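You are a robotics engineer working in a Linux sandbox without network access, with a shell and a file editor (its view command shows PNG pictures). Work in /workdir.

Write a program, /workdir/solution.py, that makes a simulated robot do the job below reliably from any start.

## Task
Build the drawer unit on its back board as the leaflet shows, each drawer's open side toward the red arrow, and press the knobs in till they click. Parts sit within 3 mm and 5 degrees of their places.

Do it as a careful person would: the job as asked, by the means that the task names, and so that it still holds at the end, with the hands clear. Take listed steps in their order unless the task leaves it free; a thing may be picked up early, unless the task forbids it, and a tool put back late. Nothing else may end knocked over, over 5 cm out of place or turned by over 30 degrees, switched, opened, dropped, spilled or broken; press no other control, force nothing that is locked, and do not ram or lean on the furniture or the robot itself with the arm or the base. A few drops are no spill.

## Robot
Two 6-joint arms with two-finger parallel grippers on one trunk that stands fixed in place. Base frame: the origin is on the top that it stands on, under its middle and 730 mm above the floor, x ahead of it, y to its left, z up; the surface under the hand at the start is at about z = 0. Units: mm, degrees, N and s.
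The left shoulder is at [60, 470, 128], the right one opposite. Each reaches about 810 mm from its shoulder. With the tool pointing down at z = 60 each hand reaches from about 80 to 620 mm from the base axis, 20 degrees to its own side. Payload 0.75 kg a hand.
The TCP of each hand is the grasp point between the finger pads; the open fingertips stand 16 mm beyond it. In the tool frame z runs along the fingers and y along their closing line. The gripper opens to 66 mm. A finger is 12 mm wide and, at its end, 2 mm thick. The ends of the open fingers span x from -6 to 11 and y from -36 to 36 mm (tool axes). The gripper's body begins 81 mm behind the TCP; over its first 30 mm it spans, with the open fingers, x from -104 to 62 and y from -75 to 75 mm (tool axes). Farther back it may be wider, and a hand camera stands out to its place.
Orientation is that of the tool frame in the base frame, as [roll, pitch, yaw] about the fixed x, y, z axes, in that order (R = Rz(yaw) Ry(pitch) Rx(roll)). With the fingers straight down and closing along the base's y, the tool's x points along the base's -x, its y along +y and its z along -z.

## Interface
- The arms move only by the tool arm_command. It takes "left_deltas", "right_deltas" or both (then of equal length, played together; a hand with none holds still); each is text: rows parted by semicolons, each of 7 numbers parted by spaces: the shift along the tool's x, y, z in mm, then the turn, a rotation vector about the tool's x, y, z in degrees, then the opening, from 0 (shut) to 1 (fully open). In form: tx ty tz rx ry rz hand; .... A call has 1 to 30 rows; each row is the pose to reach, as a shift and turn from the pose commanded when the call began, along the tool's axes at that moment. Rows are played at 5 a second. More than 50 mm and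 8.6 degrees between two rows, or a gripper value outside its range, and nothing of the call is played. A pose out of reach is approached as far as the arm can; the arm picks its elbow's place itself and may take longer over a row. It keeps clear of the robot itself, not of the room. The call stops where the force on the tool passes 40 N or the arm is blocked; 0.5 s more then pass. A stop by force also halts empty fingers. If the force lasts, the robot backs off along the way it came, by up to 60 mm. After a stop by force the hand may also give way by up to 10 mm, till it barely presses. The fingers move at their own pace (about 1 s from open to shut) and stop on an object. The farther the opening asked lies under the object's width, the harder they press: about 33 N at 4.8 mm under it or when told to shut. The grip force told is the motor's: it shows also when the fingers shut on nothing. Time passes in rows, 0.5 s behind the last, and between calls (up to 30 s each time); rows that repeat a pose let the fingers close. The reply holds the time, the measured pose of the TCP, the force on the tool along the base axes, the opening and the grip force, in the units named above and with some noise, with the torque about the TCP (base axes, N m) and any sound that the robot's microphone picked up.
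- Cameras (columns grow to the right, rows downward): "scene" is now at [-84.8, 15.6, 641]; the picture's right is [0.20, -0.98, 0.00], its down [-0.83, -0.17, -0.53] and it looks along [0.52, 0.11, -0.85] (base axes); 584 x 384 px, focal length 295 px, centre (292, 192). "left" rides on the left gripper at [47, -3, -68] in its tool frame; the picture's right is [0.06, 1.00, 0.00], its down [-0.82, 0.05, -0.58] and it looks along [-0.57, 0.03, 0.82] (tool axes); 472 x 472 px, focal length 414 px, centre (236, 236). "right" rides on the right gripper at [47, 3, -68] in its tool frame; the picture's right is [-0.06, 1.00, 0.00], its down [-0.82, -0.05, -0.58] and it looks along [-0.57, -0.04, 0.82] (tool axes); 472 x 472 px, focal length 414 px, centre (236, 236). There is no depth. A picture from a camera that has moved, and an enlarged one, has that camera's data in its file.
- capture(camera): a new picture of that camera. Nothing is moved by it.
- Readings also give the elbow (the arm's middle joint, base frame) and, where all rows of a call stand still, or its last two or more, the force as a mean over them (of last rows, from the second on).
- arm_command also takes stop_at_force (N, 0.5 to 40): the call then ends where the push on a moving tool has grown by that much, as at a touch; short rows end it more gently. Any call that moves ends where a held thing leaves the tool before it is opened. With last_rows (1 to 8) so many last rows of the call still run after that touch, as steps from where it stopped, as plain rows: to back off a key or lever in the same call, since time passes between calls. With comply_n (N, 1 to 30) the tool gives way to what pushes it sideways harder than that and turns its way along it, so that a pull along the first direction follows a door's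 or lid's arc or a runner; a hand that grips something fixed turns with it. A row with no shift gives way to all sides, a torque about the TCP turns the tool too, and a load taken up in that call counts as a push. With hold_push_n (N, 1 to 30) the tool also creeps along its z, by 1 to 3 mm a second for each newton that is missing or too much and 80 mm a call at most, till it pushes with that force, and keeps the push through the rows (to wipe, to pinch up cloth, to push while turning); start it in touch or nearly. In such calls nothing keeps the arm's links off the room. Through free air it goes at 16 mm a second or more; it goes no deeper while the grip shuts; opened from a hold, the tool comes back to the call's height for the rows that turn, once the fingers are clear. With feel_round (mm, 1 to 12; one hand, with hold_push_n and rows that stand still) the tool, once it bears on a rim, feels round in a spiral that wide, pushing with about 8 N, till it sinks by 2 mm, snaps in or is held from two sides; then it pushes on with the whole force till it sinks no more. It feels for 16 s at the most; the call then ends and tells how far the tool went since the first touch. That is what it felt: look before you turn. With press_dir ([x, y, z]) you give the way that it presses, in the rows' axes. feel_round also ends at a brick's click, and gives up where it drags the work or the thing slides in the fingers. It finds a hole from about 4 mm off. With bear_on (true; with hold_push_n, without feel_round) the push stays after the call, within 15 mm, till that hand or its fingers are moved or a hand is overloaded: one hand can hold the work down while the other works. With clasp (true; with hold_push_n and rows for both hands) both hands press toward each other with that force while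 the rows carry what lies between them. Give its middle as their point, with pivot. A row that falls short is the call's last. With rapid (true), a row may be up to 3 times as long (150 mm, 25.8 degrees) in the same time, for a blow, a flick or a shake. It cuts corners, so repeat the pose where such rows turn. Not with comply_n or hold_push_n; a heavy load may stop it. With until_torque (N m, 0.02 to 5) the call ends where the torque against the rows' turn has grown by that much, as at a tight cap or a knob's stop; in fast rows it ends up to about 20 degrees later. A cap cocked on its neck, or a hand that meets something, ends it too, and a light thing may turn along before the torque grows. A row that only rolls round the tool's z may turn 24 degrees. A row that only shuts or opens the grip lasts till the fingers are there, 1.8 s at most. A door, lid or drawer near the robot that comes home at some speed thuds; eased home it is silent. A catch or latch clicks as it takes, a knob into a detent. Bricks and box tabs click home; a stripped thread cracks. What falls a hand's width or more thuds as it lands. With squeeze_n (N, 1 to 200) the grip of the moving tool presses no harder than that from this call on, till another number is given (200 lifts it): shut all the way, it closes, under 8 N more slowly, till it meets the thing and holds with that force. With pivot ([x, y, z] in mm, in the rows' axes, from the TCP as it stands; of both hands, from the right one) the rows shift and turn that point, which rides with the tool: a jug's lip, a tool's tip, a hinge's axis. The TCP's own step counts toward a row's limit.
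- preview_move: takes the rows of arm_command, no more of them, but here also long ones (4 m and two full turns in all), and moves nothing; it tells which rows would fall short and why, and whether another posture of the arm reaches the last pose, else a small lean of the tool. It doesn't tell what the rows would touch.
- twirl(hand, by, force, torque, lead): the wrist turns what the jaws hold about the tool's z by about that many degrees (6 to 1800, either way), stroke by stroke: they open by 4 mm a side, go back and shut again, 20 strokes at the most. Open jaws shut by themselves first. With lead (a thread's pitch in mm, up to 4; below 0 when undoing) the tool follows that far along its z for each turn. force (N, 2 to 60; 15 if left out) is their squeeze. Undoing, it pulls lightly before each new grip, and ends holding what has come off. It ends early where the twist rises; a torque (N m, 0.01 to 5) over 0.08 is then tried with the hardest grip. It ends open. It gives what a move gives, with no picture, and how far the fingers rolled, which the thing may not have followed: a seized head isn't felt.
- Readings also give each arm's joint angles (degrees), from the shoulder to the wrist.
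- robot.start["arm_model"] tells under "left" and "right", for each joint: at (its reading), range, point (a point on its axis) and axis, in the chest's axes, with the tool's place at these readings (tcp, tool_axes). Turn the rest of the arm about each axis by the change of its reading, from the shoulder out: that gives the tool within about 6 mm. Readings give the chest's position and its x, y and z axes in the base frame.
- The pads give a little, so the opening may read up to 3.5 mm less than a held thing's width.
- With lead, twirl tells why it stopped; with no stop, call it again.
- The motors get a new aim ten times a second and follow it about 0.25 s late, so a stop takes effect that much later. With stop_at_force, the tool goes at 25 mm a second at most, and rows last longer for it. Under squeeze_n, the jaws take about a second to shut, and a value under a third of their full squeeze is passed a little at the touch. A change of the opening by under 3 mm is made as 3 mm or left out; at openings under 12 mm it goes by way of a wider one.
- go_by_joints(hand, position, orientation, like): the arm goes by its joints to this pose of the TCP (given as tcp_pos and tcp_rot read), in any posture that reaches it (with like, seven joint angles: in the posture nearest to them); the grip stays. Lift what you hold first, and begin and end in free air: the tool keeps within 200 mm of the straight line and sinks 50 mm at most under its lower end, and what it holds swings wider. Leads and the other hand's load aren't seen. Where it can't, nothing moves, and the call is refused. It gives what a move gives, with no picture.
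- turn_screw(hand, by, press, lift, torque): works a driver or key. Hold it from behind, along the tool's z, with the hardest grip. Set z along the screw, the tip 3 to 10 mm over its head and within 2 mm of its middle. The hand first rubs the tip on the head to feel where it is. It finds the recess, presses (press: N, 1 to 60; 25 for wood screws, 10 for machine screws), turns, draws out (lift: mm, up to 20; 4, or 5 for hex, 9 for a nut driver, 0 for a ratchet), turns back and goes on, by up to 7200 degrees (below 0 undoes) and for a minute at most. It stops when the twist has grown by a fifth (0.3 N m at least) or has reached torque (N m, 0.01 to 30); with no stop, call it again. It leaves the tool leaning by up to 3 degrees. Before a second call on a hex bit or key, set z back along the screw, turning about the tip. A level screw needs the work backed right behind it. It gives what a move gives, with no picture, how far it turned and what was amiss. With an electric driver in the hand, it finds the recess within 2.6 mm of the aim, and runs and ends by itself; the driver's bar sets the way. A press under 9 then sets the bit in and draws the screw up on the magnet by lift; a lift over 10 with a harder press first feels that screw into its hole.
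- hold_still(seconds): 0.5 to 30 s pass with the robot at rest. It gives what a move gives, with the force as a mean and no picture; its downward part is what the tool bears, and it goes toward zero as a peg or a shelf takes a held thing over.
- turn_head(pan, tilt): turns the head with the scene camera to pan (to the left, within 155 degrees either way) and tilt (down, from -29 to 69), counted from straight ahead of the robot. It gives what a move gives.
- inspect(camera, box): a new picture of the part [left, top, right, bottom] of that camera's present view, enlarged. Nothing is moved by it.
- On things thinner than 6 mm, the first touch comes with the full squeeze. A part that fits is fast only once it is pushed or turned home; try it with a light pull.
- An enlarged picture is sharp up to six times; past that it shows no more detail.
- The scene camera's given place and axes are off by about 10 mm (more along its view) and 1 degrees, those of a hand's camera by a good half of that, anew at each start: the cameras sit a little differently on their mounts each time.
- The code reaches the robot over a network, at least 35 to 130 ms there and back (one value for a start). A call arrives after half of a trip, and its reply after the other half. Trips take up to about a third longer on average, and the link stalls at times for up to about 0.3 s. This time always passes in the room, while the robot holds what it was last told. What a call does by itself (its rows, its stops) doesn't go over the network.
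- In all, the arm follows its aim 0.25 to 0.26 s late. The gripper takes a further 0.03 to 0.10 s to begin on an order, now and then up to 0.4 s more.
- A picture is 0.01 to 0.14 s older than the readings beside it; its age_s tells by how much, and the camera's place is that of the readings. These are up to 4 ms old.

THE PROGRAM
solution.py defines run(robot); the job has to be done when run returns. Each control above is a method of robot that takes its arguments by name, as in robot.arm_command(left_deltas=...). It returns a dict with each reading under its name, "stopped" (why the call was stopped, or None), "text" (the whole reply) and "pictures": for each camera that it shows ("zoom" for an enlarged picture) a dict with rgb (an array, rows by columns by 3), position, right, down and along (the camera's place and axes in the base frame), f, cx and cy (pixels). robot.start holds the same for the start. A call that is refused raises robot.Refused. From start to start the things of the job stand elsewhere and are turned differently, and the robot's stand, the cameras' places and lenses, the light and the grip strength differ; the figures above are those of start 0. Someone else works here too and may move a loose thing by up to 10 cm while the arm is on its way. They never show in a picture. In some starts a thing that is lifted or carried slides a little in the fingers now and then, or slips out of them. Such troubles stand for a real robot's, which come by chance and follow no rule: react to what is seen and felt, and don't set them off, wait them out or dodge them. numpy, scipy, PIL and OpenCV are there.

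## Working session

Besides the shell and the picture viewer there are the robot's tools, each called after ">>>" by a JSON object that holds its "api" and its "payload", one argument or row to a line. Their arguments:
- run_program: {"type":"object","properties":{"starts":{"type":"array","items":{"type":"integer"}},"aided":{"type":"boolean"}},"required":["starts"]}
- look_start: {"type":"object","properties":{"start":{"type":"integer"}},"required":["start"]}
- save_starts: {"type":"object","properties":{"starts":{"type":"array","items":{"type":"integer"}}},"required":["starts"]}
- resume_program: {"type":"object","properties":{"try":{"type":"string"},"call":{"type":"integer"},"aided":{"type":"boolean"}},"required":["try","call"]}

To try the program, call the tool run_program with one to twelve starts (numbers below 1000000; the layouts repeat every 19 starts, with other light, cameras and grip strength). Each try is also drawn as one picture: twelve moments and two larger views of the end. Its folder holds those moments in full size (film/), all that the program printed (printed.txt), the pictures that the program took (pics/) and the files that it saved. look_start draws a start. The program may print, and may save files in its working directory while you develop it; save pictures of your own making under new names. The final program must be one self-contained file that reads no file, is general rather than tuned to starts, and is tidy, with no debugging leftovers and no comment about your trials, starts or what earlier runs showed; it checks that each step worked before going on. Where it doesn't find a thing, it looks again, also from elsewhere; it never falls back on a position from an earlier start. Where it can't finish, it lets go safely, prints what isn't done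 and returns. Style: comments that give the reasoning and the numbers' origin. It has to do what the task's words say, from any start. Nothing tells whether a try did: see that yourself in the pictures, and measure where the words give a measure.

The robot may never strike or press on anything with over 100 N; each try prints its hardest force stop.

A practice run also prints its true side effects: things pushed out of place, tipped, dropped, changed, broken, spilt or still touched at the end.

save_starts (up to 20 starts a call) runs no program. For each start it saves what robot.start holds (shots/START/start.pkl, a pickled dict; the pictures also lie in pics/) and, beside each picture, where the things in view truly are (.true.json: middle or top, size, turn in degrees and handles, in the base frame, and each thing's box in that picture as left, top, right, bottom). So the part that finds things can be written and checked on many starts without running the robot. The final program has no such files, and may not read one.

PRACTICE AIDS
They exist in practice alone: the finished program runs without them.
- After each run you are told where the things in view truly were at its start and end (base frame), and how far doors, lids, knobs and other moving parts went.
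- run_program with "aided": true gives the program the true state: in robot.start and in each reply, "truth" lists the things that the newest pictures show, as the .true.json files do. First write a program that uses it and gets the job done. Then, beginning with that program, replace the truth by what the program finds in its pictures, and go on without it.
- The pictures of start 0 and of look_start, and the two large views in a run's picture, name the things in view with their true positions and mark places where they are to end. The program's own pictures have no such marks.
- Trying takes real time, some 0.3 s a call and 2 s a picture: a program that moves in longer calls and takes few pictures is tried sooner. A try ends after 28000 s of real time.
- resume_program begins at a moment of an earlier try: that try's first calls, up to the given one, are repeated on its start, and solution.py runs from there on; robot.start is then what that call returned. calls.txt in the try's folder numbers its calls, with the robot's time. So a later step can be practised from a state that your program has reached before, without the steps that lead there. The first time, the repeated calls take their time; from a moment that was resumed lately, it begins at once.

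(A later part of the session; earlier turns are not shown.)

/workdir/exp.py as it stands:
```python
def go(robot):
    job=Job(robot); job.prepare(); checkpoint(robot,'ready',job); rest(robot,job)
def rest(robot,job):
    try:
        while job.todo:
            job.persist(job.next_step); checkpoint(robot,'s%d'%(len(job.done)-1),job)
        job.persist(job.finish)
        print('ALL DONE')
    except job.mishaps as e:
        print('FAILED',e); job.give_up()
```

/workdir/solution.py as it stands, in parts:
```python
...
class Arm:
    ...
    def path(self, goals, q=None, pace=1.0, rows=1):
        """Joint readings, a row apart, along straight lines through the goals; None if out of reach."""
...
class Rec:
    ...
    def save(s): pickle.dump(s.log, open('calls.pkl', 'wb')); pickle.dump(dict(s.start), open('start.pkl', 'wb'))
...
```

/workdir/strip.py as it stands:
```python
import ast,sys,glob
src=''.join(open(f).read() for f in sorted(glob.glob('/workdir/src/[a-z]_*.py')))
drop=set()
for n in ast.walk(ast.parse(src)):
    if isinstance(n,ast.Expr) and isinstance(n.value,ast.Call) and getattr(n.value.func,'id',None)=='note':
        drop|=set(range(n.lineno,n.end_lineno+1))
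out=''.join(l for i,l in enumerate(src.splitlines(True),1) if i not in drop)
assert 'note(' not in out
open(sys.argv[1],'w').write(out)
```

>>> {"api": "run_program", "payload": {
  "starts": [109,113,95,107,98,112,96,101,103,108,110,106]
}}

```text
start 109: the program ran to its end; ended at 1671 s after 799 calls; force stops 0; side effects: none; picture: runs/033_start109/film.png
truly, at the start (base frame, mm): grooved back board middle [186.0, 55.0, 9.0], turned 3.0 degrees; short divider middle [207.0, 335.0, 46.0], turned -90.0 degrees; short divider middle [248.0, 335.0, 46.0], turned -90.0 degrees; long divider middle [289.0, 335.0, 46.0], turned -90.0 degrees; cross board middle [330.0, 335.0, 50.0], turned -90.0 degrees; cross board middle [371.0, 335.0, 50.0], turned -90.0 degrees; side board middle [412.0, 335.0, 50.0], turned -90.0 degrees; side board middle [453.0, 335.0, 50.0], turned -90.0 degrees; pale drawer middle [215.0, -117.0, 44.0], turned -87.0 degrees; dark drawer middle [211.0, -207.0, 44.0], turned -84.0 degrees; pale drawer middle [307.0, -183.0, 44.0], turned -91.0 degrees; dark drawer middle [293.0, -100.0, 44.0], turned -73.0 degrees; pale drawer middle [383.0, -40.0, 44.0], turned -117.0 degrees; dark drawer middle [375.0, -175.0, 44.0], turned -89.0 degrees; brass knob middle [173.0, -281.0, 9.0], turned -132.0 degrees; brass knob middle [168.0, -322.0, 9.0], turned -7.0 degrees
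truly, at the end (base frame, mm): grooved back board middle [268.0, 109.0, 9.0], turned 3.0 degrees; short divider middle [236.0, 95.0, 56.0], turned -86.0 degrees; short divider middle [300.0, 99.0, 56.0], turned -87.0 degrees; long divider middle [268.0, 96.0, 56.0], turned 3.0 degrees; cross board middle [265.0, 153.0, 52.0], turned -177.0 degrees; cross board middle [272.0, 39.0, 52.0], turned 3.0 degrees; side board middle [368.0, 102.0, 52.0], turned 94.0 degrees; side board middle [169.0, 90.0, 52.0], turned -87.0 degrees; pale drawer middle [266.0, 124.0, 62.0], turned 3.0 degrees; dark drawer middle [269.0, 69.0, 62.0], turned 3.0 degrees; pale drawer middle [205.0, 65.0, 62.0], turned 3.0 degrees; dark drawer middle [330.0, 127.0, 62.0], turned 4.0 degrees; pale drawer middle [333.0, 73.0, 62.0], turned 3.0 degrees; dark drawer middle [202.0, 120.0, 62.0], turned 3.0 degrees; brass knob middle [333.0, 68.0, 112.0], turned -98.0 degrees; brass knob middle [270.0, 64.0, 112.0], turned -53.0 degrees
Trouble, with 0 of 19 parts in: a unit isn't where it was.
Trouble, with 7 of 19 parts in: the right arm stopped: stopped in row 4 (right hand): the held thing left the tool; the commanded pose is now the measured one.
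ALL DONE
real 3711 sim 1670 calls 799

start 113: the program ran to its end; ended at 1982 s after 899 calls; force stops 0; side effects: none; picture: runs/033_start113/film.png
truly, at the start (base frame, mm): grooved back board middle [190.0, 159.0, 9.0], turned -168.0 degrees; short divider middle [207.0, 385.0, 46.0], turned -90.0 degrees; short divider middle [248.0, 385.0, 46.0], turned -90.0 degrees; long divider middle [289.0, 385.0, 46.0], turned -90.0 degrees; cross board middle [330.0, 385.0, 50.0], turned -90.0 degrees; cross board middle [371.0, 385.0, 50.0], turned -90.0 degrees; side board middle [412.0, 385.0, 50.0], turned -90.0 degrees; side board middle [453.0, 385.0, 50.0], turned -90.0 degrees; pale drawer middle [204.0, -25.0, 44.0], turned -94.0 degrees; dark drawer middle [203.0, -130.0, 44.0], turned -83.0 degrees; pale drawer middle [325.0, -151.0, 44.0], turned -65.0 degrees; dark drawer middle [372.0, 39.0, 44.0], turned -90.0 degrees; pale drawer middle [342.0, -56.0, 44.0], turned -78.0 degrees; dark drawer middle [450.0, -97.0, 44.0], turned -100.0 degrees; brass knob middle [173.0, -246.0, 9.0], turned -96.0 degrees; brass knob middle [250.0, -300.0, 9.0], turned 39.0 degrees
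truly, at the end (base frame, mm): grooved back board middle [223.0, 181.0, 9.0], turned 164.0 degrees; short divider middle [257.0, 185.0, 56.0], turned -106.0 degrees; short divider middle [195.0, 202.0, 56.0], turned -106.0 degrees; long divider middle [226.0, 194.0, 56.0], turned 164.0 degrees; cross board middle [211.0, 138.0, 52.0], turned -16.0 degrees; cross board middle [242.0, 248.0, 52.0], turned 164.0 degrees; side board middle [322.0, 166.0, 52.0], turned 74.0 degrees; side board middle [131.0, 221.0, 52.0], turned -106.0 degrees; pale drawer middle [218.0, 168.0, 62.0], turned 164.0 degrees; dark drawer middle [157.0, 185.0, 62.0], turned 164.0 degrees; pale drawer middle [172.0, 238.0, 62.0], turned 164.0 degrees; dark drawer middle [280.0, 151.0, 62.0], turned 164.0 degrees; pale drawer middle [295.0, 202.0, 62.0], turned 164.0 degrees; dark drawer middle [233.0, 220.0, 62.0], turned 164.0 degrees; brass knob middle [234.0, 225.0, 112.0], turned 27.0 degrees; brass knob middle [173.0, 243.0, 112.0], turned -82.0 degrees
Trouble, with 11 of 19 parts in: a drawer isn't where it was.
Trouble, with 18 of 19 parts in: the left arm stopped: stopped in row 5 (left hand): the held thing left the tool; the commanded pose is now the measured one.
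ALL DONE
real 4231 sim 1981 calls 899

start 95: the program ran to its end; ended at 1211 s after 645 calls; force stops 0; side effects: none; picture: runs/033_start95/film.png
truly, at the start (base frame, mm): grooved back board middle [241.0, 149.0, 9.0], turned -15.0 degrees; short divider middle [207.0, 385.0, 46.0], turned -90.0 degrees; short divider middle [248.0, 385.0, 46.0], turned -90.0 degrees; long divider middle [289.0, 385.0, 46.0], turned -90.0 degrees; cross board middle [330.0, 385.0, 50.0], turned -90.0 degrees; cross board middle [371.0, 385.0, 50.0], turned -90.0 degrees; side board middle [412.0, 385.0, 50.0], turned -90.0 degrees; side board middle [453.0, 385.0, 50.0], turned -90.0 degrees; pale drawer middle [155.0, -26.0, 44.0], turned -102.0 degrees; dark drawer middle [170.0, -136.0, 44.0], turned -119.0 degrees; pale drawer middle [301.0, -169.0, 44.0], turned -86.0 degrees; dark drawer middle [274.0, -24.0, 44.0], turned -114.0 degrees; pale drawer middle [434.0, 46.0, 44.0], turned -83.0 degrees; dark drawer middle [424.0, -52.0, 44.0], turned -55.0 degrees; brass knob middle [210.0, -215.0, 23.0], turned 90.0 degrees; brass knob middle [220.0, -264.0, 9.0], turned 30.0 degrees
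truly, at the end (base frame, mm): grooved back board middle [239.0, 152.0, 9.0], turned -15.0 degrees; short divider middle [205.0, 149.0, 56.0], turned 75.0 degrees; short divider middle [266.0, 132.0, 56.0], turned 75.0 degrees; long divider middle [235.0, 140.0, 56.0], turned -15.0 degrees; cross board middle [250.0, 195.0, 52.0], turned 165.0 degrees; cross board middle [221.0, 85.0, 52.0], turned -15.0 degrees; side board middle [140.0, 165.0, 52.0], turned -105.0 degrees; side board middle [332.0, 114.0, 52.0], turned 75.0 degrees; pale drawer middle [166.0, 130.0, 62.0], turned -15.0 degrees; dark drawer middle [304.0, 149.0, 62.0], turned -15.0 degrees; pale drawer middle [291.0, 96.0, 62.0], turned -15.0 degrees; dark drawer middle [181.0, 182.0, 62.0], turned -15.0 degrees; pale drawer middle [243.0, 166.0, 62.0], turned -15.0 degrees; dark drawer middle [229.0, 114.0, 62.0], turned -15.0 degrees; brass knob middle [303.0, 144.0, 112.0], turned 43.0 degrees; brass knob middle [228.0, 109.0, 112.0], turned -83.0 degrees
ALL DONE
real 2604 sim 1210 calls 645

start 107: the program ran to its end; ended at 1537 s after 792 calls; force stops 0; side effects: none; picture: runs/033_start107/film.png
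truly, at the start (base frame, mm): grooved back board middle [269.0, 236.0, 9.0], turned 149.0 degrees; short divider middle [207.0, 485.0, 46.0], turned -90.0 degrees; short divider middle [248.0, 485.0, 46.0], turned -90.0 degrees; long divider middle [289.0, 485.0, 46.0], turned -90.0 degrees; cross board middle [330.0, 485.0, 50.0], turned -90.0 degrees; cross board middle [371.0, 485.0, 50.0], turned -90.0 degrees; side board middle [412.0, 485.0, 50.0], turned -90.0 degrees; side board middle [453.0, 485.0, 50.0], turned -90.0 degrees; pale drawer middle [30.0, 166.0, 44.0], turned -55.0 degrees; dark drawer middle [151.0, -21.0, 44.0], turned -79.0 degrees; pale drawer middle [304.0, -44.0, 44.0], turned -82.0 degrees; dark drawer middle [274.0, 39.0, 44.0], turned -85.0 degrees; pale drawer middle [389.0, 32.0, 44.0], turned -93.0 degrees; dark drawer middle [399.0, -59.0, 44.0], turned -93.0 degrees; brass knob middle [210.0, -115.0, 23.0], turned 90.0 degrees; brass knob middle [198.0, -206.0, 9.0], turned 109.0 degrees
truly, at the end (base frame, mm): grooved back board middle [269.0, 237.0, 9.0], turned 149.0 degrees; short divider middle [303.0, 232.0, 56.0], turned -121.0 degrees; short divider middle [247.0, 265.0, 56.0], turned -121.0 degrees; long divider middle [275.0, 249.0, 56.0], turned -30.0 degrees; cross board middle [246.0, 199.0, 52.0], turned -31.0 degrees; cross board middle [304.0, 298.0, 52.0], turned 149.0 degrees; side board middle [362.0, 198.0, 52.0], turned 59.0 degrees; side board middle [190.0, 299.0, 52.0], turned -121.0 degrees; pale drawer middle [233.0, 304.0, 62.0], turned 150.0 degrees; dark drawer middle [288.0, 272.0, 62.0], turned 150.0 degrees; pale drawer middle [345.0, 240.0, 62.0], turned 149.0 degrees; dark drawer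 middle [316.0, 193.0, 62.0], turned 149.0 degrees; pale drawer middle [262.0, 225.0, 62.0], turned 149.0 degrees; dark drawer middle [207.0, 258.0, 62.0], turned 150.0 degrees; brass knob middle [319.0, 198.0, 112.0], turned -89.0 degrees; brass knob middle [348.0, 244.0, 112.0], turned -168.0 degrees
ALL DONE
real 3116 sim 1536 calls 792

start 98: the program ran to its end; ended at 1603 s after 856 calls; force stops 0; side effects: none; picture: runs/033_start98/film.png
truly, at the start (base frame, mm): grooved back board middle [317.0, 131.0, 9.0], turned -76.0 degrees; short divider middle [207.0, 385.0, 46.0], turned -90.0 degrees; short divider middle [248.0, 385.0, 46.0], turned -90.0 degrees; long divider middle [289.0, 385.0, 46.0], turned -90.0 degrees; cross board middle [330.0, 385.0, 50.0], turned -90.0 degrees; cross board middle [371.0, 385.0, 50.0], turned -90.0 degrees; side board middle [412.0, 385.0, 50.0], turned -90.0 degrees; side board middle [453.0, 385.0, 50.0], turned -90.0 degrees; pale drawer middle [111.0, 35.0, 44.0], turned -71.0 degrees; dark drawer middle [98.0, -83.0, 44.0], turned 20.0 degrees; pale drawer middle [232.0, -109.0, 44.0], turned -104.0 degrees; dark drawer middle [332.0, -86.0, 44.0], turned -108.0 degrees; pale drawer middle [420.0, -55.0, 44.0], turned -96.0 degrees; dark drawer middle [420.0, -152.0, 44.0], turned -98.0 degrees; brass knob middle [210.0, -215.0, 23.0], turned 90.0 degrees; brass knob middle [161.0, -257.0, 9.0], turned -119.0 degrees
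truly, at the end (base frame, mm): grooved back board middle [314.0, 136.0, 9.0], turned -75.0 degrees; short divider middle [294.0, 164.0, 56.0], turned 15.0 degrees; short divider middle [310.0, 102.0, 56.0], turned 15.0 degrees; cross board middle [357.0, 147.0, 52.0], turned 105.0 degrees; cross board middle [247.0, 118.0, 52.0], turned -75.0 degrees; side board middle [276.0, 228.0, 52.0], turned -165.0 degrees; side board middle [328.0, 37.0, 52.0], turned 15.0 degrees; pale drawer middle [293.0, 64.0, 62.0], turned -74.0 degrees; dark drawer middle [276.0, 125.0, 62.0], turned -75.0 degrees; pale drawer middle [328.0, 140.0, 62.0], turned -75.0 degrees; dark drawer middle [311.0, 202.0, 62.0], turned -75.0 degrees; pale drawer middle [259.0, 188.0, 62.0], turned -75.0 degrees; dark drawer middle [345.0, 78.0, 62.0], turned -75.0 degrees; brass knob middle [306.0, 200.0, 112.0], turned 27.0 degrees; brass knob middle [341.0, 77.0, 112.0], turned -81.0 degrees; brass knob middle [271.0, 124.0, 112.0], turned -52.0 degrees
Trouble, with 9 of 19 parts in: a drawer isn't where it was.
Trouble, with 16 of 19 parts in: the left arm has no free way.
ALL DONE
real 3533 sim 1602 calls 856

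start 112: the program ran to its end; ended at 1615 s after 827 calls; force stops 0; side effects: none; picture: runs/033_start112/film.png
truly, at the start (base frame, mm): grooved back board middle [345.0, 156.0, 9.0], turned -90.0 degrees; short divider middle [207.0, 385.0, 46.0], turned -90.0 degrees; short divider middle [248.0, 385.0, 46.0], turned -90.0 degrees; long divider middle [289.0, 385.0, 46.0], turned -90.0 degrees; cross board middle [330.0, 385.0, 50.0], turned -90.0 degrees; cross board middle [371.0, 385.0, 50.0], turned -90.0 degrees; side board middle [412.0, 385.0, 50.0], turned -90.0 degrees; side board middle [453.0, 385.0, 50.0], turned -90.0 degrees; pale drawer middle [142.0, -3.0, 44.0], turned -58.0 degrees; dark drawer middle [153.0, -123.0, 44.0], turned -68.0 degrees; pale drawer middle [284.0, -143.0, 44.0], turned -104.0 degrees; dark drawer middle [304.0, -49.0, 44.0], turned -69.0 degrees; pale drawer middle [412.0, -59.0, 44.0], turned -103.0 degrees; dark drawer middle [473.0, -142.0, 44.0], turned -91.0 degrees; brass knob middle [210.0, -215.0, 23.0], turned 90.0 degrees; brass knob middle [148.0, -289.0, 9.0], turned -173.0 degrees
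truly, at the end (base frame, mm): grooved back board middle [342.0, 157.0, 9.0], turned -90.0 degrees; short divider middle [329.0, 189.0, 56.0], turned 0.0 degrees; short divider middle [329.0, 125.0, 56.0], turned 0.0 degrees; long divider middle [329.0, 157.0, 56.0], turned -90.0 degrees; cross board middle [386.0, 157.0, 52.0], turned 90.0 degrees; cross board middle [272.0, 157.0, 52.0], turned -90.0 degrees; side board middle [329.0, 256.0, 52.0], turned 180.0 degrees; side board middle [329.0, 57.0, 52.0], turned 0.0 degrees; pale drawer middle [302.0, 93.0, 62.0], turned -90.0 degrees; dark drawer middle [302.0, 157.0, 62.0], turned -90.0 degrees; pale drawer middle [301.0, 221.0, 62.0], turned -90.0 degrees; dark drawer middle [355.0, 220.0, 62.0], turned -90.0 degrees; pale drawer middle [356.0, 157.0, 62.0], turned -90.0 degrees; dark drawer middle [356.0, 92.0, 62.0], turned -89.0 degrees; brass knob middle [350.0, 220.0, 112.0], turned 60.0 degrees; brass knob middle [351.0, 92.0, 112.0], turned -104.0 degrees
Trouble, with 14 of 19 parts in: the right arm has no free way.
ALL DONE
real 3548 sim 1613 calls 827

start 96: the program ran to its end; ended at 1558 s after 792 calls; force stops 0; side effects: none; picture: runs/033_start96/film.png
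truly, at the start (base frame, mm): grooved back board middle [235.0, 129.0, 9.0], turned -173.0 degrees; short divider middle [207.0, 385.0, 46.0], turned -90.0 degrees; short divider middle [248.0, 385.0, 46.0], turned -90.0 degrees; long divider middle [289.0, 385.0, 46.0], turned -90.0 degrees; cross board middle [330.0, 385.0, 50.0], turned -90.0 degrees; cross board middle [371.0, 385.0, 50.0], turned -90.0 degrees; side board middle [412.0, 385.0, 50.0], turned -90.0 degrees; side board middle [453.0, 385.0, 50.0], turned -90.0 degrees; pale drawer middle [212.0, -47.0, 44.0], turned -94.0 degrees; dark drawer middle [135.0, -109.0, 44.0], turned -101.0 degrees; pale drawer middle [262.0, -151.0, 44.0], turned -121.0 degrees; dark drawer middle [300.0, -35.0, 44.0], turned -55.0 degrees; pale drawer middle [435.0, 23.0, 44.0], turned -76.0 degrees; dark drawer middle [463.0, -159.0, 44.0], turned -96.0 degrees; brass knob middle [169.0, -244.0, 9.0], turned -54.0 degrees; brass knob middle [165.0, -281.0, 9.0], turned 92.0 degrees
truly, at the end (base frame, mm): grooved back board middle [287.0, 143.0, 9.0], turned -173.0 degrees; short divider middle [317.0, 159.0, 56.0], turned -83.0 degrees; short divider middle [254.0, 151.0, 56.0], turned -83.0 degrees; long divider middle [285.0, 155.0, 56.0], turned -173.0 degrees; cross board middle [293.0, 98.0, 52.0], turned 7.0 degrees; cross board middle [278.0, 212.0, 52.0], turned -173.0 degrees; side board middle [187.0, 143.0, 52.0], turned -83.0 degrees; side board middle [384.0, 168.0, 52.0], turned 97.0 degrees; pale drawer middle [289.0, 129.0, 62.0], turned -172.0 degrees; dark drawer middle [225.0, 121.0, 62.0], turned -173.0 degrees; pale drawer middle [219.0, 175.0, 62.0], turned -172.0 degrees; dark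 drawer middle [353.0, 137.0, 62.0], turned -173.0 degrees; pale drawer middle [345.0, 190.0, 62.0], turned -173.0 degrees; dark drawer middle [282.0, 181.0, 62.0], turned -173.0 degrees; brass knob middle [281.0, 186.0, 112.0], turned 77.0 degrees; brass knob middle [345.0, 195.0, 112.0], turned 50.0 degrees
Trouble, with 0 of 19 parts in: the fingers didn't close on the unit.
Trouble, with 11 of 19 parts in: the drawer can't be brought to its place.
Trouble, with 11 of 19 parts in: the drawer can't be brought to its place.
ALL DONE
real 3515 sim 1556 calls 792

start 101: the program ran to its end; ended at 1744 s after 854 calls; force stops 0; side effects: none; picture: runs/033_start101/film.png
truly, at the start (base frame, mm): grooved back board middle [281.0, 117.0, 9.0], turned -4.0 degrees; short divider middle [207.0, 335.0, 46.0], turned -90.0 degrees; short divider middle [248.0, 335.0, 46.0], turned -90.0 degrees; long divider middle [289.0, 335.0, 46.0], turned -90.0 degrees; cross board middle [330.0, 335.0, 50.0], turned -90.0 degrees; cross board middle [371.0, 335.0, 50.0], turned -90.0 degrees; side board middle [412.0, 335.0, 50.0], turned -90.0 degrees; side board middle [453.0, 335.0, 50.0], turned -90.0 degrees; pale drawer middle [203.0, -82.0, 44.0], turned -76.0 degrees; dark drawer middle [112.0, -100.0, 44.0], turned -99.0 degrees; pale drawer middle [322.0, -188.0, 44.0], turned -76.0 degrees; dark drawer middle [307.0, -38.0, 44.0], turned -99.0 degrees; pale drawer middle [417.0, -43.0, 44.0], turned 51.0 degrees; dark drawer middle [529.0, -135.0, 44.0], turned -107.0 degrees; brass knob middle [173.0, -293.0, 9.0], turned 68.0 degrees; brass knob middle [178.0, -336.0, 9.0], turned 175.0 degrees
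truly, at the end (base frame, mm): grooved back board middle [283.0, 112.0, 9.0], turned -3.0 degrees; short divider middle [251.0, 101.0, 56.0], turned 87.0 degrees; long divider middle [282.0, 99.0, 56.0], turned -3.0 degrees; cross board middle [285.0, 156.0, 52.0], turned 177.0 degrees; cross board middle [280.0, 42.0, 52.0], turned -3.0 degrees; side board middle [184.0, 104.0, 52.0], turned -93.0 degrees; side board middle [381.0, 94.0, 52.0], turned 87.0 degrees; pale drawer middle [344.0, 69.0, 62.0], turned -3.0 degrees; dark drawer middle [281.0, 72.0, 62.0], turned -3.0 degrees; pale drawer middle [284.0, 126.0, 62.0], turned -3.0 degrees; dark drawer middle [219.0, 130.0, 62.0], turned -3.0 degrees; pale drawer middle [217.0, 76.0, 62.0], turned -3.0 degrees; dark drawer middle [347.0, 123.0, 62.0], turned -2.0 degrees; brass knob middle [347.0, 118.0, 112.0], turned -104.0 degrees; brass knob middle [217.0, 71.0, 112.0], turned -43.0 degrees; brass knob middle [283.0, 121.0, 112.0], turned -104.0 degrees
Trouble, with 6 of 19 parts in: the unit or the held part isn't where it should be.
ALL DONE
real 3949 sim 1743 calls 854

start 103: the program ran to its end; ended at 1295 s after 685 calls; force stops 0; side effects: none; picture: runs/033_start103/film.png
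truly, at the start (base frame, mm): grooved back board middle [252.0, 132.0, 9.0], turned 6.0 degrees; short divider middle [207.0, 385.0, 46.0], turned -90.0 degrees; short divider middle [248.0, 385.0, 46.0], turned -90.0 degrees; long divider middle [289.0, 385.0, 46.0], turned -90.0 degrees; cross board middle [330.0, 385.0, 50.0], turned -90.0 degrees; cross board middle [371.0, 385.0, 50.0], turned -90.0 degrees; side board middle [412.0, 385.0, 50.0], turned -90.0 degrees; side board middle [453.0, 385.0, 50.0], turned -90.0 degrees; pale drawer middle [166.0, -57.0, 44.0], turned -85.0 degrees; dark drawer middle [209.0, -146.0, 44.0], turned -117.0 degrees; pale drawer middle [317.0, -153.0, 44.0], turned -119.0 degrees; dark drawer middle [240.0, -24.0, 44.0], turned -91.0 degrees; pale drawer middle [362.0, -51.0, 44.0], turned -112.0 degrees; dark drawer middle [413.0, -154.0, 44.0], turned -89.0 degrees; brass knob middle [136.0, -272.0, 9.0], turned 132.0 degrees; brass knob middle [175.0, -271.0, 9.0], turned -155.0 degrees
truly, at the end (base frame, mm): grooved back board middle [267.0, 132.0, 9.0], turned 7.0 degrees; short divider middle [236.0, 116.0, 56.0], turned -83.0 degrees; short divider middle [299.0, 124.0, 56.0], turned -83.0 degrees; long divider middle [268.0, 120.0, 56.0], turned 7.0 degrees; cross board middle [260.0, 176.0, 52.0], turned -173.0 degrees; cross board middle [275.0, 62.0, 52.0], turned 7.0 degrees; side board middle [367.0, 132.0, 52.0], turned 97.0 degrees; side board middle [170.0, 107.0, 52.0], turned -83.0 degrees; pale drawer middle [334.0, 101.0, 62.0], turned 7.0 degrees; dark drawer middle [328.0, 155.0, 62.0], turned 8.0 degrees; pale drawer middle [208.0, 85.0, 62.0], turned 7.0 degrees; dark drawer middle [201.0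, 139.0, 62.0], turned 7.0 degrees; pale drawer middle [264.0, 147.0, 62.0], turned 7.0 degrees; dark drawer middle [271.0, 92.0, 62.0], turned 7.0 degrees; brass knob middle [272.0, 87.0, 112.0], turned -83.0 degrees; brass knob middle [208.0, 80.0, 112.0], turned -82.0 degrees
ALL DONE
real 2814 sim 1294 calls 685

start 108: the program ran to its end; ended at 1652 s after 758 calls; force stops 0; side effects: none; picture: runs/033_start108/film.png
truly, at the start (base frame, mm): grooved back board middle [257.0, 164.0, 9.0], turned 7.0 degrees; short divider middle [207.0, 385.0, 46.0], turned -90.0 degrees; short divider middle [248.0, 385.0, 46.0], turned -90.0 degrees; long divider middle [289.0, 385.0, 46.0], turned -90.0 degrees; cross board middle [330.0, 385.0, 50.0], turned -90.0 degrees; cross board middle [371.0, 385.0, 50.0], turned -90.0 degrees; side board middle [412.0, 385.0, 50.0], turned -90.0 degrees; side board middle [453.0, 385.0, 50.0], turned -90.0 degrees; pale drawer middle [235.0, -38.0, 44.0], turned -74.0 degrees; dark drawer middle [175.0, -175.0, 44.0], turned 62.0 degrees; pale drawer middle [328.0, -135.0, 44.0], turned -82.0 degrees; dark drawer middle [326.0, -29.0, 44.0], turned -98.0 degrees; pale drawer middle [426.0, -39.0, 44.0], turned -97.0 degrees; dark drawer middle [450.0, -133.0, 44.0], turned -88.0 degrees; brass knob middle [155.0, -254.0, 9.0], turned 63.0 degrees; brass knob middle [201.0, -301.0, 9.0], turned 37.0 degrees
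truly, at the end (base frame, mm): grooved back board middle [254.0, 166.0, 9.0], turned 9.0 degrees; short divider middle [224.0, 149.0, 56.0], turned -81.0 degrees; short divider middle [287.0, 159.0, 56.0], turned -81.0 degrees; long divider middle [255.0, 154.0, 56.0], turned 9.0 degrees; cross board middle [247.0, 210.0, 52.0], turned -171.0 degrees; cross board middle [264.0, 98.0, 52.0], turned 9.0 degrees; side board middle [354.0, 169.0, 52.0], turned 99.0 degrees; side board middle [158.0, 139.0, 52.0], turned -81.0 degrees; pale drawer middle [251.0, 181.0, 62.0], turned 9.0 degrees; dark drawer middle [314.0, 191.0, 62.0], turned 9.0 degrees; pale drawer middle [196.0, 117.0, 62.0], turned 9.0 degrees; dark drawer middle [188.0, 171.0, 62.0], turned 9.0 degrees; pale drawer middle [322.0, 137.0, 62.0], turned 9.0 degrees; dark drawer middle [259.0, 127.0, 62.0], turned 9.0 degrees; brass knob middle [260.0, 122.0, 112.0], turned -48.0 degrees; brass knob middle [323.0, 132.0, 112.0], turned 76.0 degrees
Trouble, with 17 of 19 parts in: the unit or the held part isn't where it should be.
ALL DONE
real 3615 sim 1649 calls 758

start 110: the program ran to its end; ended at 1541 s after 782 calls; force stops 0; side effects: none; picture: runs/033_start110/film.png
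truly, at the start (base frame, mm): grooved back board middle [274.0, 12.0, 9.0], turned -94.0 degrees; short divider middle [207.0, 285.0, 46.0], turned -90.0 degrees; short divider middle [248.0, 285.0, 46.0], turned -90.0 degrees; long divider middle [289.0, 285.0, 46.0], turned -90.0 degrees; cross board middle [330.0, 285.0, 50.0], turned -90.0 degrees; cross board middle [371.0, 285.0, 50.0], turned -90.0 degrees; side board middle [412.0, 285.0, 50.0], turned -90.0 degrees; side board middle [453.0, 285.0, 50.0], turned -90.0 degrees; pale drawer middle [107.0, -63.0, 44.0], turned -67.0 degrees; dark drawer middle [171.0, -234.0, 44.0], turned -76.0 degrees; pale drawer middle [343.0, -241.0, 44.0], turned -76.0 degrees; dark drawer middle [290.0, -157.0, 44.0], turned -96.0 degrees; pale drawer middle [431.0, -128.0, 44.0], turned -58.0 degrees; dark drawer middle [432.0, -240.0, 44.0], turned 162.0 degrees; brass knob middle [210.0, -315.0, 23.0], turned 90.0 degrees; brass knob middle [222.0, -363.0, 9.0], turned 61.0 degrees
truly, at the end (base frame, mm): grooved back board middle [253.0, 53.0, 9.0], turned -93.0 degrees; short divider middle [240.0, 23.0, 56.0], turned -3.0 degrees; short divider middle [243.0, 87.0, 56.0], turned -3.0 degrees; long divider middle [241.0, 55.0, 56.0], turned -93.0 degrees; cross board middle [298.0, 52.0, 52.0], turned 87.0 degrees; cross board middle [183.0, 57.0, 52.0], turned -93.0 degrees; side board middle [236.0, -45.0, 52.0], turned -3.0 degrees; side board middle [245.0, 153.0, 52.0], turned 177.0 degrees; pale drawer middle [211.0, -8.0, 62.0], turned -92.0 degrees; dark drawer middle [265.0, -11.0, 62.0], turned -93.0 degrees; pale drawer middle [268.0, 53.0, 62.0], turned -93.0 degrees; dark drawer middle [271.0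, 118.0, 62.0], turned -93.0 degrees; pale drawer middle [217.0, 120.0, 62.0], turned -93.0 degrees; dark drawer middle [213.0, 55.0, 62.0], turned -92.0 degrees; brass knob middle [266.0, 118.0, 112.0], turned -34.0 degrees; brass knob middle [206.0, -8.0, 112.0], turned 34.0 degrees
ALL DONE
real 3377 sim 1540 calls 782

start 106: the program ran to its end; ended at 1377 s after 717 calls; force stops 0; side effects: none; picture: runs/033_start106/film.png
truly, at the start (base frame, mm): grooved back board middle [275.0, 127.0, 9.0], turned -92.0 degrees; short divider middle [207.0, 385.0, 46.0], turned -90.0 degrees; short divider middle [248.0, 385.0, 46.0], turned -90.0 degrees; long divider middle [289.0, 385.0, 46.0], turned -90.0 degrees; cross board middle [330.0, 385.0, 50.0], turned -90.0 degrees; cross board middle [371.0, 385.0, 50.0], turned -90.0 degrees; side board middle [412.0, 385.0, 50.0], turned -90.0 degrees; side board middle [453.0, 385.0, 50.0], turned -90.0 degrees; pale drawer middle [218.0, -58.0, 44.0], turned -92.0 degrees; dark drawer middle [119.0, -101.0, 44.0], turned -109.0 degrees; pale drawer middle [309.0, -141.0, 44.0], turned -69.0 degrees; dark drawer middle [305.0, -41.0, 44.0], turned -100.0 degrees; pale drawer middle [393.0, -51.0, 44.0], turned -75.0 degrees; dark drawer middle [409.0, -166.0, 44.0], turned -88.0 degrees; brass knob middle [210.0, -215.0, 23.0], turned 90.0 degrees; brass knob middle [180.0, -292.0, 9.0], turned -57.0 degrees
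truly, at the end (base frame, mm): grooved back board middle [274.0, 131.0, 9.0], turned -91.0 degrees; short divider middle [262.0, 164.0, 56.0], turned -1.0 degrees; short divider middle [260.0, 100.0, 56.0], turned -1.0 degrees; long divider middle [261.0, 132.0, 56.0], turned -91.0 degrees; cross board middle [318.0, 131.0, 52.0], turned 89.0 degrees; cross board middle [204.0, 133.0, 52.0], turned -91.0 degrees; side board middle [263.0, 231.0, 52.0], turned 179.0 degrees; side board middle [258.0, 33.0, 52.0], turned -1.0 degrees; pale drawer middle [288.0, 131.0, 62.0], turned -91.0 degrees; dark drawer middle [233.0, 133.0, 62.0], turned -91.0 degrees; pale drawer middle [232.0, 68.0, 62.0], turned -91.0 degrees; dark drawer middle [290.0, 195.0, 62.0], turned -91.0 degrees; pale drawer middle [235.0, 197.0, 62.0], turned -92.0 degrees; dark drawer middle [286.0, 67.0, 62.0], turned -91.0 degrees; brass knob middle [285.0, 195.0, 112.0], turned 38.0 degrees; brass knob middle [228.0, 133.0, 112.0], turned -105.0 degrees
ALL DONE
real 2978 sim 1375 calls 717
```

```bash
cd /workdir && cat build.sh && python3 dg.py 033 | head -150
```

```text
#!/bin/bash
# build.sh [exp.py]: with an argument, a development build
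cd /workdir
if [ -n "$1" ]; then cat src/[a-y]_*.py devrec.py "$1" > solution.py; else python3 strip.py solution.py; fi
python3 -m py_compile solution.py && wc -l solution.py
== 101 | S(l) i. | S(l) i. | C(l) i...... | C(l) i...... | L(l) i.F0- i.F0+ i.F0+ i.F0- i...... | Sh(l) i.... | Sh(l10) i....
   T[the unit or the held part isn't where it should be @367] i.... | D(l10) i.. | D(r10>) | D(l10) i.. | D(r50) i.. | D(l30) i.. | D(r>) | D(l10) i.. | D(r20>) | D(l10) i.. | K(r45) i.P | K(r>) | K(r45) i.P | K(r15>) | K(r40) i.P | K(r25) i.P | K(r>) | K(r45) i.P | K:none draw | K(r15) i.P
== 103 draw | S(l) i. | S(l10) i. | C(l) i...... | C(l) i...... | L(l) i.F0+ i...... | Sh(l) i..... | Sh(l) i...... | D(l) i.. | D(l20) i.. | D(l30) i.. | D(r30) i.. | D(r40) i.. | D(l20) i.. | K(r50) i.P | K(r45) i.P | K(r39) i.P | K(r15) i.P | K(r15) i.P | K(r15) i.P
== 106 | S(l) i. | S(l) i. | C(l) i...... | C(l) i.F0+ i...... | L(l) i.F0+ i...... | Sh(l) i..F1+ i.... | Sh(l) i.... | D(l10) i.. | D(l30) i.. | D(r40) i.. | D(l40) i.. | D(l50) i.. | D(r30) i.. | K(l45) i.P | K(r40) i.P | K(r15) i.P | K(r15>) | K(l45) i.P | K(r>) | K(r40) i.P | K(r25) i.P
== 107 | S(l) i. | S(l) i. | C(l) i...... | C(l) i...... | L(l) i.F0+ i...... | Sh(l) i.... | Sh(l) i.F0+ i.... | D(l10) i.. | D(l30) i.. | D(l20) i.. | D(l10) i.. | D(l20) i.. | D(l40) i.. | K(l45) i.F0+ i.P | K(r15) i.F0+ i.P | K(r15>) | K(l40) i.P | K(r15>) | K(l45) i.P | K(r20>) | K(l45) i.P | K(r20>) | K(l45) i.P
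== 108 | S(l) i. | S(l20) i. | C(l) i...... | C(l) i...... | L(l) i...... | Sh(l) i...... | Sh(l) i....... | D(l10) i.. | D(l20) i.. | D(l40) i... | D(r40) i.. | D(r40) i.. | D(l30) i.. | K(r50) i.P | K(r>) | K(l40) i.P | K(r15>) | K(l45) i.P | K(r15) i.P | K(r>) | K(r45) i
   T[the unit or the held part isn't where it should be @673] i.P | K(r20>) | K(l40) i.P
== 109 draw
   T[a unit isn't where it was @36] draw | S(l) i. | S(l10) i. | C(l) i...... | C(l) i..F1+ i...... | L(l) i...... | Sh(l) i.... | Sh(l10) i..... | D(r40)
   T[the right arm stopped: stopped in row 4 (right hand): the held thing left t @345] found(0.3) | D(r40) i.. | D(l20) i.. | D(l20) i.. | D(r30) i... | D(r>) | D(l10) i.. | D(l30) i.. | K(r45) i.P | K(r45) i.P | K(r>) | K(r40) i.P | K(r15) i.P | K(r20>) | K(r45) i.P | K(r1>) | K(r45) i.P
== 110 draw | S(l) i. | S(l) i. | C(l) i...... | C(l) i.F0+ i...... | L(l) i...... | Sh(l) i..... | Sh(l) i..... | D(r40) i.F0+ i.. | D(r20) i.. | D(r10) i.. | D(l50) i.. | D(r40) i.. | D(r40) i.. | K(r45) i.P | K(r45) i.P | K(r45) i.P | K(r15>) | K(l45) i.P | K(r15>) | K(r45) i.P | K(r15>) | K(l45) i.P
== 112 | S(l) i.F0+ i.F0+ i. | S(l) i. | C(l) i...... | C(l) i...... | L(l) i...... | Sh(l) i.... | Sh(l) i.F0+ i.F0- i.... | D(l10) i.. | D(l40) i.. | D(r60) i.. | D(l60) i.. | D(r50) i.. | D(r50) i.F0+ i.F0+ i.. | K(l50) i.P | K(r50)
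   T[the right arm has no free way @635] | K(r50) i.P | K(r40) i.P | K(r1>) | K(l40) i.P | K(r20>) | K(r40) i.P | K(r>) | K(r50) i.P
== 113 draw draw | S(l) i. | S(l) i. | C(l) i.F0+ i.F0+ i...... | C(l) i...... | L(l) i...... | Sh(l) i.... | Sh(l) i..... | D(l20) i.. | D(l20) i... | D(l40) i.. | D(l20) i.. | D(r30>)
   T[a drawer isn't where it was @526] found(0.1) | D(r30>) | D(l) i.. | D(l30) i.. STR [3.07 0.13] left STR [2.17 0.12] left | K(r50) i.P | K(r50) i.P | K(r50) i.P | K(r1>) | K(l45) i.P | K(r1>) | K(l45) i.P | K(r20>) | K(l45)
   T[the left arm stopped: stopped in row 5 (left hand): the held thing left the @854] | K(l15) i.pP
== 95 | S(l) i. | S(l) i. | C(l) i...... | C(l) i...... | L(l) i...... | Sh(l) i.... | Sh(l) i.... | D(l) i.. | D(l10) i.. | D(l30) i.. | D(l10) i.. | D(l20) i.. | D(r>) | D(l10) i.. | K(r50) i.P | K(r50) i.P | K(l45) i.P | K(r45) i.P | K(r15) i.P | K(r20>) | K(r45) i.P
== 96 draw
   T[the fingers didn't close on the unit @38] | S(l) i. | S(l) i. | C(l) i...... | C(l) i...... | L(l) i...... | Sh(l) i..... | Sh(l) i.... | D(l10) i.. | D(l20) i.. | D(l40) i.. STR [ 6.48 -0.02] left | D(l10) i.. | D(r20>) | D(l) i
   T[the drawer can't be brought to its place @469] i !! | D(l) i.. | D(l40) i.. | K(r14) i.P | K(r45) i.P | K(r45) i.P | K(r>) | K(l40) i.P | K(r20>) | K(l40) i.P | K(r20>) | K(r40) i.P
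== 98 | S(l) i. | S(l) i. | C(l) i...... | C(l) i...... | L(l) i.F0+ i...... | Sh(l) i..... | Sh(l) i.F0- i.F0- i.... | D(l30) i.. | D(l20) i.. | D(r60)
   T[a drawer isn't where it was @424] found(0.1) | D(r60) i.. | D(l30) i.. | D(r50) i.F0+ i.F0+ i.. STR [0.06 6.66] left | D(r60) i.. | K(l45) i.P | K(r50) i.P | K(r15) i.P | K(r1>) | K(l40)
   T[the left arm has no free way @736] | K(l39) i.P | K(r15>) | K(r40) i.P | K(r1>) | K(r50) i.P
```

```bash
cd /workdir && ls runs | tail -14 && cat tol.py && wc -l src/*.py && diff -r src tmp/src_r33 && echo same
```

```text
032_start92
032_start93
033_start101
033_start103
033_start106
033_start107
033_start108
033_start109
033_start110
033_start112
033_start113
033_start95
033_start96
033_start98
import numpy as np
def check(name,back,rows):
    """rows: (kind,x,y,z,yaw)"""
    bx,by,a=back; c,s=np.cos(np.radians(a)),np.sin(np.radians(a)); worst=(0,''); wa=0; bad=[]
    places={'S':[(x,0,51.5) for x in(99,-99)],'C':[(0,y,51.5) for y in(57,-57)],'L':[(0,0,55.5)],'H':[(x,0,55.5) for x in(32,-32)],
      'd':[(-64,27,62),(64,27,62),(0,-27,62)],'p':[(0,27,62),(-64,-27,62),(64,-27,62)],'K':[(x,y-5,111.5) for x in(-64,0,64) for y in(27,-27)]}
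    for k,x,y,z,yaw in rows:
        p=np.array([c*(x-bx)+s*(y-by),-s*(x-bx)+c*(y-by)+12.5,z])
        d=min(np.linalg.norm(p-q) for q in places[k]); worst=max(worst,(round(d,1),k))
        if k!='K':
            m=360 if k in 'dp' else 90; wa=max(wa,abs((yaw-a+m/2)%m-m/2))
    print(name,'worst mm',worst,'worst deg',wa,len(rows))
def P(t):
    out=[]
    for r in t.split(';'):
        k,*v=r.split(); out.append((k,*map(float,v)))
    return out
if __name__=='__main__':
  check(78,(253,99,-86),P("H 238 130 56 4;H 243 66 56 4;L 241 98 56 -86;C 297 101 52 94;C 183 93 52 -86;S 234 197 52 -176;S 247 -1 52 4;p 218 32 62 -86;d 272 36 62 -86;p 209 159 62 -86;d 263 164 62 -86;p 267 100 62 -86;d 214 96 62 -86;K 258 163 112 0;K 209 96 112 0"))
  check(79,(317,134,-75),P("H 296 162 56 15;H 314 100 56 15;C 360 146 52 105;C 250 116 52 -75;S 279 226 52 -165;S 331 35 52 15;p 296 62 62 -74;d 279 124 62 -75;p 332 138 62 -74;d 315 199 62 -75;p 263 185 62 -75;d 348 76 62 -75;K 310 198 112 0;K 343 75 112 0;K 258 184 112 0"))
  check(81,(243,139,-24),P("H 208 141 56 66;H 267 116 56 66;L 238 128 56 -24;C 261 181 52 156;C 215 76 52 -24;S 147 168 52 -114;S 329 88 52 66;p 249 154 62 -24;d 227 103 62 -24;p 168 129 62 -24;d 190 178 62 -24;p 285 77 62 -24;d 307 128 62 -24;K 305 123 112 0;K 283 73 112 0"))
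  check(85,(273,121,-174),P("H 303 137 56 -84;H 240 130 56 -84;L 271 133 56 -174;C 278 76 52 6;C 265 190 52 -174;S 370 144 52 96;S 172 122 52 -83;p 274 107 62 -173;d 210 99 62 -174;p 205 153 62 -173;d 338 113 62 -173;p 332 168 62 -174;d 269 161 62 -173;K 210 104 112 0;K 205 158 112 0"))
  check(88,(266,237,150),P("H 300 232 56 -121;H 245 264 56 -120;L 272 248 56 150;C 243 199 52 -31;C 301 297 52 150;S 358 198 52 60;S 187 298 52 -120;p 230 303 62 150;d 285 271 62 149;p 341 238 62 149;d 313 192 62 149;p 259 225 62 150;d 203 257 62 149;K 316 196 112 0;K 344 243 112 0"))
  check(92,(282,45,-93),P("H 267 13 56 177;H 271 77 56 -3;L 269 45 56 87;C 326 42 52 87;C 212 48 52 -93;S 263 -54 52 -3;S 274 144 52 177;p 238 -17 62 -93;d 242 46 62 -93;p 296 43 62 -93;d 292 -21 62 -93;p 245 111 62 -93;d 299 107 62 -93;K 294 107 112 0;K 233 -17 112 0"))
  check(93,(345,159,-90),P("H 333 192 56 0;H 333 128 56 0;L 333 160 56 -90;C 390 160 52 90;C 275 160 52 -90;S 333 259 52 180;S 332 60 52 0;p 305 96 62 -91;d 306 160 62 -91;p 306 224 62 -90;d 360 224 62 -90;p 359 160 62 -90;d 359 96 62 -90;K 355 224 112 0;K 354 96 112 0"))
  check(76,(246,141,-14),P("H 213 136 56 76;H 274 121 56 76;L 244 128 56 -14;C 257 184 52 166;C 229 73 52 -14;S 148 153 52 -104;S 339 104 52 76;p 175 117 62 -14;d 312 139 62 -14;p 299 86 62 -14;d 188 170 62 -14;p 250 155 62 -14;d 237 102 62 -14;K 174 113 112 0;K 236 97 112 0"))
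  check(80,(292,98,-172),P("H 322 114 56 -83;H 259 106 56 -83;L 291 110 56 -172;C 298 54 52 8;C 283 167 52 -172;S 192 97 52 -82;S 388 123 52 98;p 224 128 62 -172;d 230 74 62 -172;p 350 145 62 -173;d 357 92 62 -172;p 294 83 62 -172;d 287 137 62 -172;K 356 97 112 0;K 286 142 112 0"))
  check(83,(314,130,-92),P("H 303 163 56 -2;H 301 100 56 -2;L 302 131 56 -92;C 359 129 52 88;C 244 133 52 -92;S 305 230 52 178;S 297 32 52 -2;p 329 130 62 -92;d 327 66 62 -92;p 272 68 62 -92;d 331 194 62 -92;p 276 196 62 -92;d 275 132 62 -92;K 326 194 112 0;K 322 66 112 0"))
  check(86,(258,90,-27),P("H 223 94 56 63;H 280 64 56 63;L 252 79 56 -27;C 278 130 52 153;C 226 28 52 -27;S 340 33 52 63;S 164 124 52 -117;p 296 26 62 -27;d 240 55 62 -27;p 182 85 62 -27;d 321 73 62 -27;p 263 103 62 -27;d 207 133 62 -27;K 318 69 112 0;K 294 22 112 0"))
  check(90,(264,112,5),P("H 233 97 56 -85;H 296 102 56 -85;L 265 99 56 5;C 260 156 52 -175;C 269 42 52 5;S 364 107 52 95;S 166 91 52 -85;p 262 126 62 5;d 267 72 62 5;p 202 67 62 4;d 327 131 62 4;p 330 76 62 5;d 199 121 62 5;K 330 71 112 0;K 267 67 112 0"))
    80 src/a_geom.py
   241 src/b_shapes.py
   287 src/c_vision.py
   256 src/d_arm.py
   305 src/e_rig.py
   244 src/f_find.py
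   215 src/g_kinds.py
   240 src/h_survey.py
   260 src/i_plan.py
   516 src/j_job.py
    16 src/z_run.py
  2660 total
same
```

```bash
cd /workdir && ls runs/033_start101 runs/033_start101/film && ls runs/033_start101/pics | tail -5 && cat > mont.py <<'E'
import sys,glob,os
from PIL import Image,ImageDraw
run=sys.argv[1]; ds=sorted(glob.glob(f'runs/{run}_start*'))
W=480; ims=[]
for d in ds:
    z=sorted(glob.glob(d+'/pics/*zoom*.png'),key=lambda p:int(os.path.basename(p).split('_')[0]))[-1]
    im=Image.open(z).convert('RGB'); im=im.resize((W,int(W*im.height/im.width))); ImageDraw.Draw(im).text((4,4),d[5:]+' '+os.path.basename(z),fill=(255,0,0)); ims.append(im)
H=max(i.height for i in ims); n=4; M=Image.new('RGB',(W*n,H*((len(ims)+n-1)//n)))
for k,i in enumerate(ims): M.paste(i,(k%n*W,k//n*H))
M.save(f'tmp/mont_{run}.png'); print(M.size)
E
python3 mont.py 033; ./build.sh && python3 lint.py solution.py
```

```text
runs/033_start101:
calls.pkl
calls.txt
ck_032_ready.pkl
ck_063_s0.pkl
ck_088_s1.pkl
ck_135_s2.pkl
ck_175_s3.pkl
ck_290_s4.pkl
ck_329_s5.pkl
ck_400_s6.pkl
ck_428_s7.pkl
ck_474_s8.pkl
ck_501_s9.pkl
ck_532_s10.pkl
ck_582_s11.pkl
ck_628_s12.pkl
ck_663_s13.pkl
ck_700_s14.pkl
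ck_740_s15.pkl
ck_772_s16.pkl
ck_817_s17.pkl
ck_851_s18.pkl
film
film.png
notes.txt
pics
printed.txt
solution.py
start.pkl

runs/033_start101/film:
00_0s.png
01_54s.png
02_90s.png
03_162s.png
04_263s.png
05_369s.png
06_568s.png
07_766s.png
08_979s.png
09_1222s.png
10_1434s.png
11_1744s.png
913_zoom.png
915_zoom.json
915_zoom.png
916_zoom.json
916_zoom.png
(1920, 945)
2624 solution.py
unused def run
lines 2624 over 130: []
```

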